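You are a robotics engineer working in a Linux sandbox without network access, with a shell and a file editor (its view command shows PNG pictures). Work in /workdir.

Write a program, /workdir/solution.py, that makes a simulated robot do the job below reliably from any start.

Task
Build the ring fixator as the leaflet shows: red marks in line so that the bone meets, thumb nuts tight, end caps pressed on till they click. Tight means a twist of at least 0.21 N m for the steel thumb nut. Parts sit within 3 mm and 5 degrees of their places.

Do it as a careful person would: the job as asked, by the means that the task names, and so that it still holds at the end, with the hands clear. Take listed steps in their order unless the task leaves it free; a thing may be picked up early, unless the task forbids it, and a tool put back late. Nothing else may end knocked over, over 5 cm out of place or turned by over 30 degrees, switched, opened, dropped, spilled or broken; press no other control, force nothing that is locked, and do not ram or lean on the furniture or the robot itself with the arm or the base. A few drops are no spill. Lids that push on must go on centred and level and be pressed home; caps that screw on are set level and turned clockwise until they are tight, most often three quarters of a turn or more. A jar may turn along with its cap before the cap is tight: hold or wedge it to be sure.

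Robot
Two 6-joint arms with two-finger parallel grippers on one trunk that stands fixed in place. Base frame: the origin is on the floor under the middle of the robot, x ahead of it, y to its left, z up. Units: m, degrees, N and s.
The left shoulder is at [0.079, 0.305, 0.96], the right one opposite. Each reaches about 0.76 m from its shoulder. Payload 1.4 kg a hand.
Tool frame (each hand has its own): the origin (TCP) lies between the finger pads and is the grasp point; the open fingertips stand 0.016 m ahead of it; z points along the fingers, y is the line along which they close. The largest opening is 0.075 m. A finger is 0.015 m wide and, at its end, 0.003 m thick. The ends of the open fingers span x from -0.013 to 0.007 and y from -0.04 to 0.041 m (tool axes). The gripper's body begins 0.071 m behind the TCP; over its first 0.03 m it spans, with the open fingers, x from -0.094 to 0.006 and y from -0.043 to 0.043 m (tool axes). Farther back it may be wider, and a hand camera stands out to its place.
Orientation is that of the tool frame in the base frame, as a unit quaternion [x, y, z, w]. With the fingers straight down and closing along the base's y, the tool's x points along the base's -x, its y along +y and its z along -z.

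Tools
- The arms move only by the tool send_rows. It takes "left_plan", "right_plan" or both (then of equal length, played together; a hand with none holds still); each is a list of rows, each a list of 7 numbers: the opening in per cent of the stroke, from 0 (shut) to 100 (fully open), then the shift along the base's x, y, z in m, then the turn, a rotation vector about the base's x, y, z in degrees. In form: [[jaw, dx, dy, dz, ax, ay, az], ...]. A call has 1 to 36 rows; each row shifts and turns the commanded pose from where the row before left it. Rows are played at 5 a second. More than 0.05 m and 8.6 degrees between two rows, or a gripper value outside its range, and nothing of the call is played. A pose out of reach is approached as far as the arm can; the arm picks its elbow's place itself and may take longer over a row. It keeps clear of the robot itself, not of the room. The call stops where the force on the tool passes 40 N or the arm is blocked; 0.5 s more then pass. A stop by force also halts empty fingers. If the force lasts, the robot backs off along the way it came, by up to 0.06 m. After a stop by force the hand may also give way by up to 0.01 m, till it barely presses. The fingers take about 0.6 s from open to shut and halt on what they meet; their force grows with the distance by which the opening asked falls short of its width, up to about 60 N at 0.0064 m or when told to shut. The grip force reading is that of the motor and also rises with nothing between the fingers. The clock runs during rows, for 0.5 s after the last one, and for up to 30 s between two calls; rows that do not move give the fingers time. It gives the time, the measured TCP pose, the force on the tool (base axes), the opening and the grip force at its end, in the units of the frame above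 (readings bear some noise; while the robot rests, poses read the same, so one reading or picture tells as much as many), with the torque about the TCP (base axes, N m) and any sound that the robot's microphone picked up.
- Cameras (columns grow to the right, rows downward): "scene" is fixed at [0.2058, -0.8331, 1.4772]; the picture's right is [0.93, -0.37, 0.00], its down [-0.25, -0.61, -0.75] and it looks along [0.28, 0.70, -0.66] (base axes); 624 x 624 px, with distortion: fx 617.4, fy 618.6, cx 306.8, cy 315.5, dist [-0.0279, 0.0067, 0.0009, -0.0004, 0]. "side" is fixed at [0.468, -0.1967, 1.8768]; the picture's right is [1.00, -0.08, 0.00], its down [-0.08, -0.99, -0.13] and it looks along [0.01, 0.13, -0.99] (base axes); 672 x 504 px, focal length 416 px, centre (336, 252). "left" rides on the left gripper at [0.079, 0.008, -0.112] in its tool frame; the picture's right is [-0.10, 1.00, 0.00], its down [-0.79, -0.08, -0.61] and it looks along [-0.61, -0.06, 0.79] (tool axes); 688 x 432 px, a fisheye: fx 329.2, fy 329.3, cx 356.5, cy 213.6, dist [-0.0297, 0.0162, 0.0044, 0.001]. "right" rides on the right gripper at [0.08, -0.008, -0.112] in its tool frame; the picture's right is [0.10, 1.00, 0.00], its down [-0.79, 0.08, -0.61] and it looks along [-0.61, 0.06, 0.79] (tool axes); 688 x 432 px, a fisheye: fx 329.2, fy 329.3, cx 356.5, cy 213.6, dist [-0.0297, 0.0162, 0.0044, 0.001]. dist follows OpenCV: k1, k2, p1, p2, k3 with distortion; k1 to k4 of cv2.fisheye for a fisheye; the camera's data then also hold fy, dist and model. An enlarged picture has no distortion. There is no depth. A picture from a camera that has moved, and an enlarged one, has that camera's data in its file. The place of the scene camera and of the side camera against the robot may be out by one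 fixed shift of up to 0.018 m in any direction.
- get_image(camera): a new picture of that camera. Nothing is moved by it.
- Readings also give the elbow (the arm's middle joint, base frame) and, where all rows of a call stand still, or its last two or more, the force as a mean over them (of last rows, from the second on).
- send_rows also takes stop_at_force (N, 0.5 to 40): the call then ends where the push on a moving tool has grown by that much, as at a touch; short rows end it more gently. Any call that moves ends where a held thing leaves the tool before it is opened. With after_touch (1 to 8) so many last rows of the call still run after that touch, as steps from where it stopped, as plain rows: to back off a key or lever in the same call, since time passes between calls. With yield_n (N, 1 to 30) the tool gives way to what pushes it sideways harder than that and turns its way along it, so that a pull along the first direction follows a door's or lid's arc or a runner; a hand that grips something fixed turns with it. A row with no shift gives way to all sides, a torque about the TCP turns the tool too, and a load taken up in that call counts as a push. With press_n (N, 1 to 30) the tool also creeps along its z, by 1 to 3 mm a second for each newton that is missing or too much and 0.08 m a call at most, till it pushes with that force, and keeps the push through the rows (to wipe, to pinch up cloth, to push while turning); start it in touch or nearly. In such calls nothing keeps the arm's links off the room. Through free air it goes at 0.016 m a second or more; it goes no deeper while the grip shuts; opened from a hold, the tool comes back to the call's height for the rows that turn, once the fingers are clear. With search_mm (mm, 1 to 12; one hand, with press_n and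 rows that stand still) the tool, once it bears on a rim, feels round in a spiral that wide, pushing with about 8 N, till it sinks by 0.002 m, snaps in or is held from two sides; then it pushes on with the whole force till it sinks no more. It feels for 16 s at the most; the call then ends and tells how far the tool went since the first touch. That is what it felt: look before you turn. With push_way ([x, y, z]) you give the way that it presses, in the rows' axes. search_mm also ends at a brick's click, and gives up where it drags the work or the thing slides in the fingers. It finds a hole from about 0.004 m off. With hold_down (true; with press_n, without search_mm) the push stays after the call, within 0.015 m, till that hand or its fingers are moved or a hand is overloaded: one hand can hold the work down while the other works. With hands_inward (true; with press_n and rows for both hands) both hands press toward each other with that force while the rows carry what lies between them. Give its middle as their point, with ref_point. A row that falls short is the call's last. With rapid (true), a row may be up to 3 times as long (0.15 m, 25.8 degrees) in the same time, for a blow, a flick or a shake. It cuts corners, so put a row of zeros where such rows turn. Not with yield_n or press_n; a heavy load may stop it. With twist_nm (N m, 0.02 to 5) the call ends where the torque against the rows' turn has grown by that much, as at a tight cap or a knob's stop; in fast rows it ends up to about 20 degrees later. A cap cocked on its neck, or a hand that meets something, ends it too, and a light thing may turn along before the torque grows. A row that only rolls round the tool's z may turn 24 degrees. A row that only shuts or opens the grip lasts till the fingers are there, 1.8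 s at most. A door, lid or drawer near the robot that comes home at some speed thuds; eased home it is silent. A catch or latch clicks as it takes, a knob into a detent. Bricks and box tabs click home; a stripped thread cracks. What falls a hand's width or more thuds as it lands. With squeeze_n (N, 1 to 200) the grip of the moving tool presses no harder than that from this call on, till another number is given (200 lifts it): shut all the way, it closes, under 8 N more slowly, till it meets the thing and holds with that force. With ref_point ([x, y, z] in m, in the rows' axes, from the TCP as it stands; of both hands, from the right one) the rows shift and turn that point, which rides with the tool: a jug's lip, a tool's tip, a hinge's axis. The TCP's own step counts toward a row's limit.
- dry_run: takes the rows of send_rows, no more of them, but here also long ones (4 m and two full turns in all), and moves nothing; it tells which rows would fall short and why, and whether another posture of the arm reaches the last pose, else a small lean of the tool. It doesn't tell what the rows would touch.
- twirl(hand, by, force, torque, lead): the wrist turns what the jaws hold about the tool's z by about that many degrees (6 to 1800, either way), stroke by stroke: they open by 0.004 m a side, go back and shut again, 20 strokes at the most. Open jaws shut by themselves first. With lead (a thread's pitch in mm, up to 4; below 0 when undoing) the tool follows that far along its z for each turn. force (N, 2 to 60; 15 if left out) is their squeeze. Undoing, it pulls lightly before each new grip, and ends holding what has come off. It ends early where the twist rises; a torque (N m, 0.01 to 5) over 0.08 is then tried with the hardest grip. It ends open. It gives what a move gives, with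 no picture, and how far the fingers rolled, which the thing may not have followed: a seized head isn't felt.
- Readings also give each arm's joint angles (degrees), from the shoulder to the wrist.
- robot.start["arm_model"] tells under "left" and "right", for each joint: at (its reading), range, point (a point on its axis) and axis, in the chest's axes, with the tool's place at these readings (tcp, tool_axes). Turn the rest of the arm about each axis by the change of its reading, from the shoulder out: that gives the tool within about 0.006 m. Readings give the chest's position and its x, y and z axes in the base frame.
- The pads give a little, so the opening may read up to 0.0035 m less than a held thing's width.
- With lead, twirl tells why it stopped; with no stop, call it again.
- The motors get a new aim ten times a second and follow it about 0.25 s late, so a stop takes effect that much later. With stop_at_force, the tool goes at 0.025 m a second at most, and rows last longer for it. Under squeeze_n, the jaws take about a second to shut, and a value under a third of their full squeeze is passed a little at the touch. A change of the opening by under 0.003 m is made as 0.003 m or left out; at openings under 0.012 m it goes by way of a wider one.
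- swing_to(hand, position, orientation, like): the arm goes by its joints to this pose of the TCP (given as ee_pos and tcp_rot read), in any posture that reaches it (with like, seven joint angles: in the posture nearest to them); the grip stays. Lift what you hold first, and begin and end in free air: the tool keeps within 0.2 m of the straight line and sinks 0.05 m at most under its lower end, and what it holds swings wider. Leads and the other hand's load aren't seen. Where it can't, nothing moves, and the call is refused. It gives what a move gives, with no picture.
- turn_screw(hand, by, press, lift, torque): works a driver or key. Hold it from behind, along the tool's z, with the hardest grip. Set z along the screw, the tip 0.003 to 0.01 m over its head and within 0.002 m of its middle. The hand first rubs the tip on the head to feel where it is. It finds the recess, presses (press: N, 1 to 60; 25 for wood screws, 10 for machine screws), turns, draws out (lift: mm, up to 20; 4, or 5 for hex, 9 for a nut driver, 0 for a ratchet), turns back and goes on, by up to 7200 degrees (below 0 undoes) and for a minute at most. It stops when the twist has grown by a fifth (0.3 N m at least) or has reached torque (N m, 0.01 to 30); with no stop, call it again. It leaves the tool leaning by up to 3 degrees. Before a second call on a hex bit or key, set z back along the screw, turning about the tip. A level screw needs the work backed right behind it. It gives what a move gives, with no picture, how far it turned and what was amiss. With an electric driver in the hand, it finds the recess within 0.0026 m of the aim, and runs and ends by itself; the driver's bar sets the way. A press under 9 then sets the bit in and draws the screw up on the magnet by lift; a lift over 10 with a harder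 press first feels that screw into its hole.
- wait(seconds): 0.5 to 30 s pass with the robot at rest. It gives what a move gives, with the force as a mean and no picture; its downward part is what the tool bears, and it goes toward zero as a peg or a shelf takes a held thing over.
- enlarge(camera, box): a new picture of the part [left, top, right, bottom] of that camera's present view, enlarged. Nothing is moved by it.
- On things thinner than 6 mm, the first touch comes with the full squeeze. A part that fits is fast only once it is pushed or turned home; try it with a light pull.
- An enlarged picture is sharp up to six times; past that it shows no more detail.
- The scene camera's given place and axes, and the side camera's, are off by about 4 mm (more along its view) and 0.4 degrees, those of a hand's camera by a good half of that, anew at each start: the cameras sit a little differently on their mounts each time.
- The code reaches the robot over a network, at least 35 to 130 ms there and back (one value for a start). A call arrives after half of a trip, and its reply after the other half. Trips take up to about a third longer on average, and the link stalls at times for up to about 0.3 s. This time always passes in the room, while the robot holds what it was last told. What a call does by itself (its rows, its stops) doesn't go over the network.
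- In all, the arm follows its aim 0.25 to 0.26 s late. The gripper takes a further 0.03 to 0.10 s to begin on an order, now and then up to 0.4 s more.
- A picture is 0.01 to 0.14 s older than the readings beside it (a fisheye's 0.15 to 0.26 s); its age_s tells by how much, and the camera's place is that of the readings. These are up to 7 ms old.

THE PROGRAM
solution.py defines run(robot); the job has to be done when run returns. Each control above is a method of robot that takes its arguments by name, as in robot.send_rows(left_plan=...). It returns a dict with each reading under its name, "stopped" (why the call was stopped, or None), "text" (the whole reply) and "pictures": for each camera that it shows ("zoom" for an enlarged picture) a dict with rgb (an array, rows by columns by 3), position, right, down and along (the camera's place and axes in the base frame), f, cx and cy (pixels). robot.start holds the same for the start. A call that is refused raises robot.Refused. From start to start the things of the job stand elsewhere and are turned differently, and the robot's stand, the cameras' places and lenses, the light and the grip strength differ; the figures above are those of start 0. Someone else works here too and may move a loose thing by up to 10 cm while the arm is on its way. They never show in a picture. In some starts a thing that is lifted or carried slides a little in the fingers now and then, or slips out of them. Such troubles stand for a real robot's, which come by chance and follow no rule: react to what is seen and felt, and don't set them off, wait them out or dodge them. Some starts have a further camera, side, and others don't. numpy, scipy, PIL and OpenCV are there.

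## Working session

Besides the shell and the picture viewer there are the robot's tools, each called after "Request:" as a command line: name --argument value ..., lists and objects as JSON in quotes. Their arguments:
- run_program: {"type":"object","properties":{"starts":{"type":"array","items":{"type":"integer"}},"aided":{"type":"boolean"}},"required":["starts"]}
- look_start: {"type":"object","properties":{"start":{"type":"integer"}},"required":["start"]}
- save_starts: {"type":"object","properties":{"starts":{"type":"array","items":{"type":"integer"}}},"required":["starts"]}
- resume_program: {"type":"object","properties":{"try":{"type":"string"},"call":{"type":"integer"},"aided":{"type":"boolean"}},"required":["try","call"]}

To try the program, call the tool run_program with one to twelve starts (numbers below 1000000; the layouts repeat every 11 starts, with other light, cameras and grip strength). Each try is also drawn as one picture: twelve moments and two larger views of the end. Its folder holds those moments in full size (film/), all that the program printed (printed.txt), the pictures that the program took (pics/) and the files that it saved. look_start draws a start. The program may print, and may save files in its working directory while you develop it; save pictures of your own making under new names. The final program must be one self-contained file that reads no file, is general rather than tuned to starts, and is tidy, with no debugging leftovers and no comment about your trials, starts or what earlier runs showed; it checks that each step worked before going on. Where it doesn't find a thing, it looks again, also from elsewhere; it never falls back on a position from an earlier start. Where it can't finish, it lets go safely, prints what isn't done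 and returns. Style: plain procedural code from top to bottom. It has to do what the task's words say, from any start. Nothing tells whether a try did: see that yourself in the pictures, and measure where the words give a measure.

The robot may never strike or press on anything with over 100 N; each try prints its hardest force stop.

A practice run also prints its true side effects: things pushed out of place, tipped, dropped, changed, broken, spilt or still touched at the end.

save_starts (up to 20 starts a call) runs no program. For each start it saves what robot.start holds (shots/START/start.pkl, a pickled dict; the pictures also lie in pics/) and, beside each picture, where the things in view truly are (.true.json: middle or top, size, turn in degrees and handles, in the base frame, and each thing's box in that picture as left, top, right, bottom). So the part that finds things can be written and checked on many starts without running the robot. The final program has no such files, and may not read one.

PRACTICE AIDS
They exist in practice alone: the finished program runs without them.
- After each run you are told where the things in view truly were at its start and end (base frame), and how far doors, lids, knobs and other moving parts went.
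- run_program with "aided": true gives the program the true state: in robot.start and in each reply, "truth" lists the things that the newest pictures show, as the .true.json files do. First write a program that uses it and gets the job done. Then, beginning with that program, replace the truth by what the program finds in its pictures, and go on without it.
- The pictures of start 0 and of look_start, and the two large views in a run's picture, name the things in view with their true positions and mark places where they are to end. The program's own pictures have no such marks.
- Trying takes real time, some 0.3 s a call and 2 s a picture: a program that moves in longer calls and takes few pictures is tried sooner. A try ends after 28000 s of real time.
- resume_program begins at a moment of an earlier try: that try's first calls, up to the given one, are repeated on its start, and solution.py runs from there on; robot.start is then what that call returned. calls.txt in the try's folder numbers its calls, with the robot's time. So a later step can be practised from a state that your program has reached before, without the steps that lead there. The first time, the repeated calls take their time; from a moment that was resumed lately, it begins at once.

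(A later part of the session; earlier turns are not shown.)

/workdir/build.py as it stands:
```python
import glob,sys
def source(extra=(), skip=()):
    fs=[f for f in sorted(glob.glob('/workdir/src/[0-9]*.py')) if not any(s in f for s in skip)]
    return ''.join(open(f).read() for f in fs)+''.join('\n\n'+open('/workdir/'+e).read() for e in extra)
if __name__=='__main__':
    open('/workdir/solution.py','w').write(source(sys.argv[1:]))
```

Request:
run_program --starts '[125,126,127,128,129,130,131,132,133,134]'

```text
start 125: the program ran to its end; ended at 1220 s after 326 calls; force stops 0; side effects: none; picture: runs/044_start125/film.png
truly, at the start (base frame, m): fixator base middle [0.533, 0.0, 0.826], turned -90.0 degrees; blue fixator ring middle [0.657, 0.206, 0.788], turned -5.0 degrees; gold fixator ring middle [0.652, -0.21, 0.786], turned -166.0 degrees; long spacer middle [0.37, 0.297, 0.775], turned -111.0 degrees; short spacer middle [0.389, 0.348, 0.768], turned -111.0 degrees; steel collar middle [0.405, -0.37, 0.752], turned -86.0 degrees; long spacer middle [0.421, 0.277, 0.775], turned -111.0 degrees; short spacer middle [0.441, 0.328, 0.768], turned -111.0 degrees; steel collar middle [0.459, -0.367, 0.752], turned -86.0 degrees; long spacer middle [0.473, 0.257, 0.775], turned -111.0 degrees; short spacer middle [0.492, 0.309, 0.768], turned -111.0 degrees; steel collar middle [0.514, -0.363, 0.752], turned -86.0 degrees; steel thumb nut middle [0.408, -0.42, 0.755], turned -86.0 degrees; end cap middle [0.411, -0.47, 0.756], turned -86.0 degrees; steel thumb nut middle [0.463, -0.416, 0.755], turned -86.0 degrees; end cap middle [0.466, -0.466, 0.756], turned -86.0 degrees
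truly, at the end (base frame, m): 
The fixator is built.
calls 326 clock 1220.2

start 126: the program ran to its end; ended at 1233 s after 408 calls; force stops 0; side effects: fix nut1 on the floor; fix nut2 was dropped, not set down; fix nut1 was dropped, not set down; picture: runs/044_start126/film.png
truly, at the start (base frame, m): fixator base middle [0.55, -0.004, 0.826], turned -88.0 degrees; blue fixator ring middle [0.548, 0.2, 0.788], turned -35.0 degrees; gold fixator ring middle [0.508, -0.207, 0.786], turned -160.0 degrees; long spacer middle [0.485, 0.394, 0.775], turned -105.0 degrees; short spacer middle [0.5, 0.447, 0.768], turned -105.0 degrees; steel collar middle [0.451, -0.356, 0.752], turned -93.0 degrees; long spacer middle [0.538, 0.379, 0.775], turned -105.0 degrees; short spacer middle [0.553, 0.432, 0.768], turned -105.0 degrees; steel collar middle [0.506, -0.359, 0.752], turned -93.0 degrees; long spacer middle [0.591, 0.365, 0.775], turned -105.0 degrees; short spacer middle [0.606, 0.418, 0.768], turned -105.0 degrees; steel collar middle [0.561, -0.361, 0.752], turned -93.0 degrees; steel thumb nut middle [0.449, -0.406, 0.755], turned -93.0 degrees; end cap middle [0.447, -0.456, 0.756], turned -93.0 degrees; steel thumb nut middle [0.504, -0.409, 0.755], turned -93.0 degrees; end cap middle [0.502, -0.459, 0.756], turned -93.0 degrees
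truly, at the end (base frame, m): fixator base middle [0.55, -0.004, 0.826], turned -88.0 degrees; blue fixator ring middle [0.551, -0.002, 0.815], turned -88.0 degrees; gold fixator ring middle [0.552, -0.004, 0.872], turned -88.0 degrees; long spacer middle [0.485, 0.394, 0.775], turned -105.0 degrees; short spacer middle [0.5, 0.447, 0.768], turned -105.0 degrees; steel collar middle [0.479, -0.367, 0.752], turned -90.0 degrees; long spacer middle [0.538, 0.379, 0.775], turned -105.0 degrees; short spacer middle [0.553, 0.432, 0.768], turned -105.0 degrees; steel collar middle [0.506, -0.359, 0.752], turned -93.0 degrees; long spacer middle [0.591, 0.365, 0.775], turned -105.0 degrees; short spacer middle [0.606, 0.418, 0.768], turned -105.0 degrees; steel collar middle [0.518, 0.048, 0.876], turned -10.0 degrees; steel thumb nut middle [0.449, -0.406, 0.755], turned -93.0 degrees; end cap middle [0.447, -0.456, 0.756], turned -93.0 degrees; steel thumb nut middle [-0.503, -2.954, 0.014], turned -103.0 degrees; end cap middle [0.522, -0.057, 0.911], turned 19.0 degrees
The fixator is built.
calls 408 clock 1233.2

start 127: the program ran to its end; ended at 1148 s after 292 calls; force stops 0; side effects: fix nut0 on the floor; picture: runs/044_start127/film.png
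truly, at the start (base frame, m): fixator base middle [0.483, 0.25, 0.826], turned -90.0 degrees; blue fixator ring middle [0.504, 0.447, 0.788], turned -9.0 degrees; gold fixator ring middle [0.525, 0.068, 0.786], turned -176.0 degrees; long spacer middle [0.512, 0.584, 0.775], turned -81.0 degrees; short spacer middle [0.503, 0.638, 0.768], turned -81.0 degrees; steel collar middle [0.414, -0.101, 0.752], turned -122.0 degrees; long spacer middle [0.566, 0.593, 0.775], turned -81.0 degrees; short spacer middle [0.557, 0.647, 0.768], turned -81.0 degrees; steel collar middle [0.461, -0.13, 0.752], turned -122.0 degrees; long spacer middle [0.621, 0.602, 0.775], turned -81.0 degrees; short spacer middle [0.612, 0.656, 0.768], turned -81.0 degrees; steel collar middle [0.508, -0.159, 0.752], turned -122.0 degrees; steel thumb nut middle [0.388, -0.143, 0.755], turned -122.0 degrees; end cap middle [0.361, -0.185, 0.756], turned -122.0 degrees; steel thumb nut middle [0.435, -0.172, 0.755], turned -122.0 degrees; end cap middle [0.408, -0.215, 0.756], turned -122.0 degrees
truly, at the end (base frame, m): fixator base middle [0.483, 0.25, 0.826], turned -90.0 degrees; blue fixator ring middle [0.483, 0.251, 0.815], turned -90.0 degrees; gold fixator ring middle [0.484, 0.249, 0.872], turned -90.0 degrees; long spacer middle [0.512, 0.584, 0.775], turned -81.0 degrees; short spacer middle [0.503, 0.638, 0.768], turned -81.0 degrees; steel collar middle [0.414, -0.101, 0.752], turned -122.0 degrees; long spacer middle [0.566, 0.593, 0.775], turned -81.0 degrees; short spacer middle [0.557, 0.647, 0.768], turned -81.0 degrees; steel collar middle [0.461, -0.13, 0.752], turned -122.0 degrees; long spacer middle [0.621, 0.602, 0.775], turned -81.0 degrees; short spacer middle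 [0.612, 0.656, 0.768], turned -81.0 degrees; steel collar middle [0.508, -0.159, 0.752], turned -122.0 degrees; steel thumb nut middle [0.218, 1.875, 0.014], turned -85.0 degrees; end cap middle [0.361, -0.185, 0.756], turned -122.0 degrees; steel thumb nut middle [0.435, -0.172, 0.755], turned -122.0 degrees; end cap middle [0.408, -0.215, 0.756], turned -122.0 degrees
The fixator is built.
calls 292 clock 1148.0

start 128: the program ran to its end; ended at 1226 s after 376 calls; force stops 0; side effects: fix cap0 on the floor; picture: runs/044_start128/film.png
truly, at the start (base frame, m): fixator base middle [0.483, -0.05, 0.826], turned -90.0 degrees; blue fixator ring middle [0.531, 0.146, 0.788], turned -6.0 degrees; gold fixator ring middle [0.464, -0.254, 0.786], turned -178.0 degrees; long spacer middle [0.471, 0.331, 0.775], turned -98.0 degrees; short spacer middle [0.478, 0.386, 0.768], turned -98.0 degrees; steel collar middle [0.501, -0.403, 0.752], turned -81.0 degrees; long spacer middle [0.525, 0.324, 0.775], turned -98.0 degrees; short spacer middle [0.533, 0.378, 0.768], turned -98.0 degrees; steel collar middle [0.555, -0.394, 0.752], turned -81.0 degrees; long spacer middle [0.58, 0.316, 0.775], turned -98.0 degrees; short spacer middle [0.587, 0.371, 0.768], turned -98.0 degrees; steel collar middle [0.61, -0.386, 0.752], turned -81.0 degrees; steel thumb nut middle [0.509, -0.452, 0.755], turned -81.0 degrees; end cap middle [0.517, -0.502, 0.756], turned -81.0 degrees; steel thumb nut middle [0.563, -0.444, 0.755], turned -81.0 degrees; end cap middle [0.571, -0.493, 0.756], turned -81.0 degrees
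truly, at the end (base frame, m): fixator base middle [0.483, -0.05, 0.826], turned -90.0 degrees; blue fixator ring middle [0.484, -0.049, 0.815], turned -90.0 degrees; gold fixator ring middle [0.484, -0.051, 0.872], turned -90.0 degrees; long spacer middle [0.471, 0.331, 0.775], turned -98.0 degrees; short spacer middle [0.478, 0.386, 0.768], turned -98.0 degrees; steel collar middle [0.501, -0.403, 0.752], turned -81.0 degrees; long spacer middle [0.525, 0.324, 0.775], turned -98.0 degrees; short spacer middle [0.533, 0.378, 0.768], turned -98.0 degrees; steel collar middle [0.545, -0.387, 0.752], turned -87.0 degrees; long spacer middle [0.58, 0.316, 0.775], turned -98.0 degrees; short spacer middle [0.587, 0.371, 0.768], turned -98.0 degrees; steel collar middle [0.453, 0.001, 0.876], turned -71.0 degrees; steel thumb nut middle [0.509, -0.452, 0.755], turned -81.0 degrees; end cap middle [0.216, -0.348, 0.008], turned 116.0 degrees; steel thumb nut middle [0.543, -0.05, 0.897], turned 78.0 degrees; end cap middle [0.571, -0.493, 0.756], turned -81.0 degrees
The fixator is built.
calls 376 clock 1226.0

start 129: the program ran to its end; ended at 1112 s after 258 calls; force stops 0; side effects: fix nut2 on the floor; picture: runs/044_start129/film.png
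truly, at the start (base frame, m): fixator base middle [0.533, 0.1, 0.826], turned -90.0 degrees; blue fixator ring middle [0.548, 0.3, 0.788], turned -35.0 degrees; gold fixator ring middle [0.593, -0.094, 0.786], turned -165.0 degrees; long spacer middle [0.507, 0.459, 0.775], turned -94.0 degrees; short spacer middle [0.511, 0.513, 0.768], turned -94.0 degrees; steel collar middle [0.463, -0.239, 0.752], turned -111.0 degrees; long spacer middle [0.562, 0.454, 0.775], turned -94.0 degrees; short spacer middle [0.566, 0.509, 0.768], turned -94.0 degrees; steel collar middle [0.514, -0.259, 0.752], turned -111.0 degrees; long spacer middle [0.617, 0.45, 0.775], turned -94.0 degrees; short spacer middle [0.621, 0.505, 0.768], turned -94.0 degrees; steel collar middle [0.566, -0.279, 0.752], turned -111.0 degrees; steel thumb nut middle [0.445, -0.286, 0.755], turned -111.0 degrees; end cap middle [0.427, -0.333, 0.756], turned -111.0 degrees; steel thumb nut middle [0.496, -0.306, 0.755], turned -111.0 degrees; end cap middle [0.478, -0.352, 0.756], turned -111.0 degrees
truly, at the end (base frame, m): fixator base middle [0.533, 0.1, 0.826], turned -90.0 degrees; blue fixator ring middle [0.533, 0.101, 0.815], turned -90.0 degrees; gold fixator ring middle [0.534, 0.1, 0.872], turned -90.0 degrees; long spacer middle [0.507, 0.459, 0.775], turned -94.0 degrees; short spacer middle [0.511, 0.513, 0.768], turned -94.0 degrees; steel collar middle [0.463, -0.239, 0.752], turned -111.0 degrees; long spacer middle [0.562, 0.454, 0.775], turned -94.0 degrees; short spacer middle [0.566, 0.509, 0.768], turned -94.0 degrees; steel collar middle [0.514, -0.259, 0.752], turned -111.0 degrees; long spacer middle [0.617, 0.45, 0.775], turned -94.0 degrees; short spacer middle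 [0.621, 0.505, 0.768], turned -94.0 degrees; steel collar middle [0.566, -0.279, 0.752], turned -111.0 degrees; steel thumb nut middle [0.445, -0.286, 0.755], turned -111.0 degrees; end cap middle [0.427, -0.333, 0.756], turned -111.0 degrees; steel thumb nut middle [0.496, -0.306, 0.755], turned -111.0 degrees; end cap middle [0.478, -0.352, 0.756], turned -111.0 degrees
The fixator is built.
calls 258 clock 1112.1

start 130: the program ran to its end; ended at 1324 s after 457 calls; force stops 0; side effects: none; picture: runs/044_start130/film.png
truly, at the start (base frame, m): fixator base middle [0.533, 0.0, 0.826], turned -90.0 degrees; blue fixator ring middle [0.548, 0.2, 0.788], turned -35.0 degrees; gold fixator ring middle [0.529, -0.235, 0.786], turned -165.0 degrees; long spacer middle [0.46, 0.368, 0.775], turned -93.0 degrees; short spacer middle [0.463, 0.423, 0.768], turned -93.0 degrees; steel collar middle [0.498, -0.377, 0.752], turned -83.0 degrees; long spacer middle [0.514, 0.365, 0.775], turned -93.0 degrees; short spacer middle [0.517, 0.42, 0.768], turned -93.0 degrees; steel collar middle [0.552, -0.371, 0.752], turned -83.0 degrees; long spacer middle [0.569, 0.362, 0.775], turned -93.0 degrees; short spacer middle [0.572, 0.417, 0.768], turned -93.0 degrees; steel collar middle [0.607, -0.364, 0.752], turned -83.0 degrees; steel thumb nut middle [0.503, -0.427, 0.755], turned -83.0 degrees; end cap middle [0.509, -0.477, 0.756], turned -83.0 degrees; steel thumb nut middle [0.558, -0.42, 0.755], turned -83.0 degrees; end cap middle [0.564, -0.47, 0.756], turned -83.0 degrees
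truly, at the end (base frame, m): 
The fixator is built.
calls 457 clock 1324.2

start 131: the program ran to its end; ended at 1338 s after 434 calls; force stops 0; side effects: none; picture: runs/044_start131/film.png
truly, at the start (base frame, m): fixator base middle [0.533, 0.2, 0.826], turned -90.0 degrees; blue fixator ring middle [0.446, 0.397, 0.788], turned -70.0 degrees; gold fixator ring middle [0.522, 0.011, 0.786], turned -169.0 degrees; long spacer middle [0.424, 0.578, 0.775], turned -85.0 degrees; short spacer middle [0.419, 0.633, 0.768], turned -85.0 degrees; steel collar middle [0.46, -0.152, 0.752], turned -83.0 degrees; long spacer middle [0.479, 0.583, 0.775], turned -85.0 degrees; short spacer middle [0.474, 0.638, 0.768], turned -85.0 degrees; steel collar middle [0.515, -0.145, 0.752], turned -83.0 degrees; long spacer middle [0.533, 0.588, 0.775], turned -85.0 degrees; short spacer middle [0.529, 0.642, 0.768], turned -85.0 degrees; steel collar middle [0.569, -0.138, 0.752], turned -83.0 degrees; steel thumb nut middle [0.466, -0.201, 0.755], turned -83.0 degrees; end cap middle [0.472, -0.251, 0.756], turned -83.0 degrees; steel thumb nut middle [0.521, -0.194, 0.755], turned -83.0 degrees; end cap middle [0.527, -0.244, 0.756], turned -83.0 degrees
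truly, at the end (base frame, m): fixator base middle [0.533, 0.2, 0.826], turned -90.0 degrees; blue fixator ring middle [0.533, 0.2, 0.815], turned -90.0 degrees; gold fixator ring middle [0.535, 0.199, 0.872], turned -90.0 degrees; long spacer middle [0.424, 0.578, 0.775], turned -85.0 degrees; short spacer middle [0.419, 0.633, 0.768], turned -85.0 degrees; steel collar middle [0.503, 0.251, 0.876], turned -21.0 degrees; long spacer middle [0.479, 0.583, 0.775], turned -85.0 degrees; short spacer middle [0.474, 0.638, 0.768], turned -85.0 degrees; steel collar middle [0.515, -0.149, 0.752], turned -81.0 degrees; long spacer middle [0.533, 0.588, 0.775], turned -85.0 degrees; short spacer middle [0.529, 0.642, 0.768], turned -85.0 degrees; steel collar middle [0.57, -0.141, 0.752], turned -82.0 degrees; steel thumb nut middle [0.593, 0.2, 0.897], turned -65.0 degrees; end cap middle [0.474, -0.257, 0.756], turned -82.0 degrees; steel thumb nut middle [0.522, -0.199, 0.755], turned -82.0 degrees; end cap middle [0.53, -0.249, 0.756], turned -81.0 degrees
The fixator is built.
calls 434 clock 1337.7

start 132: the program ran to its end; ended at 1416 s after 510 calls; force stops 0; side effects: none; picture: runs/044_start132/film.png
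truly, at the start (base frame, m): fixator base middle [0.533, -0.1, 0.826], turned -90.0 degrees; blue fixator ring middle [0.548, 0.1, 0.788], turned -35.0 degrees; gold fixator ring middle [0.484, -0.293, 0.786], turned -177.0 degrees; long spacer middle [0.448, 0.313, 0.775], turned -118.0 degrees; short spacer middle [0.473, 0.361, 0.768], turned -118.0 degrees; steel collar middle [0.488, -0.435, 0.752], turned -102.0 degrees; long spacer middle [0.496, 0.287, 0.775], turned -118.0 degrees; short spacer middle [0.522, 0.335, 0.768], turned -118.0 degrees; steel collar middle [0.542, -0.446, 0.752], turned -102.0 degrees; long spacer middle [0.545, 0.261, 0.775], turned -118.0 degrees; short spacer middle [0.57, 0.31, 0.768], turned -118.0 degrees; steel collar middle [0.596, -0.457, 0.752], turned -102.0 degrees; steel thumb nut middle [0.478, -0.484, 0.755], turned -102.0 degrees; end cap middle [0.468, -0.533, 0.756], turned -102.0 degrees; steel thumb nut middle [0.532, -0.495, 0.755], turned -102.0 degrees; end cap middle [0.522, -0.544, 0.756], turned -102.0 degrees
truly, at the end (base frame, m): fixator base middle [0.533, -0.1, 0.826], turned -90.0 degrees; blue fixator ring middle [0.534, -0.099, 0.815], turned -90.0 degrees; gold fixator ring middle [0.534, -0.1, 0.872], turned -90.0 degrees; long spacer middle [0.448, 0.313, 0.775], turned -118.0 degrees; short spacer middle [0.473, 0.361, 0.768], turned -118.0 degrees; steel collar middle [0.514, -0.072, 0.76], turned 111.0 degrees; long spacer middle [0.496, 0.287, 0.775], turned -118.0 degrees; short spacer middle [0.522, 0.335, 0.768], turned -118.0 degrees; steel collar middle [0.542, -0.447, 0.752], turned -102.0 degrees; long spacer middle [0.545, 0.261, 0.775], turned -118.0 degrees; short spacer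 middle [0.57, 0.31, 0.768], turned -118.0 degrees; steel collar middle [0.596, -0.458, 0.752], turned -102.0 degrees; steel thumb nut middle [0.478, -0.484, 0.755], turned -102.0 degrees; end cap middle [0.468, -0.533, 0.756], turned -102.0 degrees; steel thumb nut middle [0.532, -0.496, 0.755], turned -102.0 degrees; end cap middle [0.522, -0.545, 0.756], turned -102.0 degrees
The fixator is built.
calls 510 clock 1416.2

start 133: the program ran to its end; ended at 1279 s after 411 calls; force stops 0; side effects: fix nut1 on the floor; picture: runs/044_start133/film.png
truly, at the start (base frame, m): fixator base middle [0.433, 0.2, 0.826], turned -90.0 degrees; blue fixator ring middle [0.449, 0.4, 0.788], turned -35.0 degrees; gold fixator ring middle [0.555, -0.011, 0.786], turned -161.0 degrees; long spacer middle [0.472, 0.578, 0.775], turned -94.0 degrees; short spacer middle [0.476, 0.632, 0.768], turned -94.0 degrees; steel collar middle [0.281, -0.145, 0.752], turned -89.0 degrees; long spacer middle [0.527, 0.574, 0.775], turned -94.0 degrees; short spacer middle [0.531, 0.628, 0.768], turned -94.0 degrees; steel collar middle [0.336, -0.144, 0.752], turned -89.0 degrees; long spacer middle [0.582, 0.57, 0.775], turned -94.0 degrees; short spacer middle [0.586, 0.624, 0.768], turned -94.0 degrees; steel collar middle [0.391, -0.143, 0.752], turned -89.0 degrees; steel thumb nut middle [0.282, -0.195, 0.755], turned -89.0 degrees; end cap middle [0.283, -0.245, 0.756], turned -89.0 degrees; steel thumb nut middle [0.337, -0.194, 0.755], turned -89.0 degrees; end cap middle [0.337, -0.244, 0.756], turned -89.0 degrees
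truly, at the end (base frame, m): fixator base middle [0.433, 0.2, 0.826], turned -90.0 degrees; blue fixator ring middle [0.433, 0.201, 0.815], turned -90.0 degrees; gold fixator ring middle [0.434, 0.199, 0.872], turned -90.0 degrees; long spacer middle [0.472, 0.578, 0.775], turned -94.0 degrees; short spacer middle [0.476, 0.632, 0.768], turned -94.0 degrees; steel collar middle [0.281, -0.145, 0.752], turned -89.0 degrees; long spacer middle [0.527, 0.574, 0.775], turned -94.0 degrees; short spacer middle [0.531, 0.628, 0.768], turned -94.0 degrees; steel collar middle [0.336, -0.144, 0.752], turned -89.0 degrees; long spacer middle [0.582, 0.57, 0.775], turned -94.0 degrees; short spacer middle [0.586, 0.624, 0.768], turned -94.0 degrees; steel collar middle [0.403, 0.252, 0.876], turned 86.0 degrees; steel thumb nut middle [0.282, -0.195, 0.755], turned -89.0 degrees; end cap middle [0.283, -0.245, 0.756], turned -89.0 degrees; steel thumb nut middle [0.131, 0.24, 0.007], turned -83.0 degrees; end cap middle [0.338, -0.244, 0.756], turned -89.0 degrees
The fixator is built.
calls 411 clock 1278.9

start 134: the program ran to its end; ended at 1091 s after 255 calls; force stops 0; side effects: fix nut2 on the floor; picture: runs/044_start134/film.png
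truly, at the start (base frame, m): fixator base middle [0.578, -0.054, 0.826], turned -90.0 degrees; blue fixator ring middle [0.62, 0.159, 0.788], turned -11.0 degrees; gold fixator ring middle [0.487, -0.275, 0.786], turned -178.0 degrees; long spacer middle [0.495, 0.304, 0.775], turned -56.0 degrees; short spacer middle [0.464, 0.35, 0.768], turned -56.0 degrees; steel collar middle [0.509, -0.398, 0.752], turned -95.0 degrees; long spacer middle [0.541, 0.335, 0.775], turned -56.0 degrees; short spacer middle [0.51, 0.38, 0.768], turned -56.0 degrees; steel collar middle [0.564, -0.402, 0.752], turned -95.0 degrees; long spacer middle [0.586, 0.366, 0.775], turned -56.0 degrees; short spacer middle [0.556, 0.411, 0.768], turned -56.0 degrees; steel collar middle [0.619, -0.407, 0.752], turned -95.0 degrees; steel thumb nut middle [0.505, -0.448, 0.755], turned -95.0 degrees; end cap middle [0.501, -0.498, 0.756], turned -95.0 degrees; steel thumb nut middle [0.56, -0.452, 0.755], turned -95.0 degrees; end cap middle [0.556, -0.502, 0.756], turned -95.0 degrees
truly, at the end (base frame, m): fixator base middle [0.578, -0.054, 0.826], turned -90.0 degrees; blue fixator ring middle [0.579, -0.053, 0.815], turned -90.0 degrees; gold fixator ring middle [0.58, -0.054, 0.872], turned -90.0 degrees; long spacer middle [0.495, 0.304, 0.775], turned -56.0 degrees; short spacer middle [0.464, 0.35, 0.768], turned -56.0 degrees; steel collar middle [0.509, -0.398, 0.752], turned -95.0 degrees; long spacer middle [0.541, 0.335, 0.775], turned -56.0 degrees; short spacer middle [0.51, 0.38, 0.768], turned -56.0 degrees; steel collar middle [0.564, -0.402, 0.752], turned -95.0 degrees; long spacer middle [0.586, 0.366, 0.775], turned -56.0 degrees; short spacer middle [0.556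, 0.411, 0.768], turned -56.0 degrees; steel collar middle [0.619, -0.407, 0.752], turned -95.0 degrees; steel thumb nut middle [0.505, -0.448, 0.755], turned -95.0 degrees; end cap middle [0.501, -0.498, 0.756], turned -95.0 degrees; steel thumb nut middle [0.56, -0.452, 0.755], turned -95.0 degrees; end cap middle [0.556, -0.502, 0.756], turned -95.0 degrees
The fixator is built.
calls 255 clock 1091.4
```

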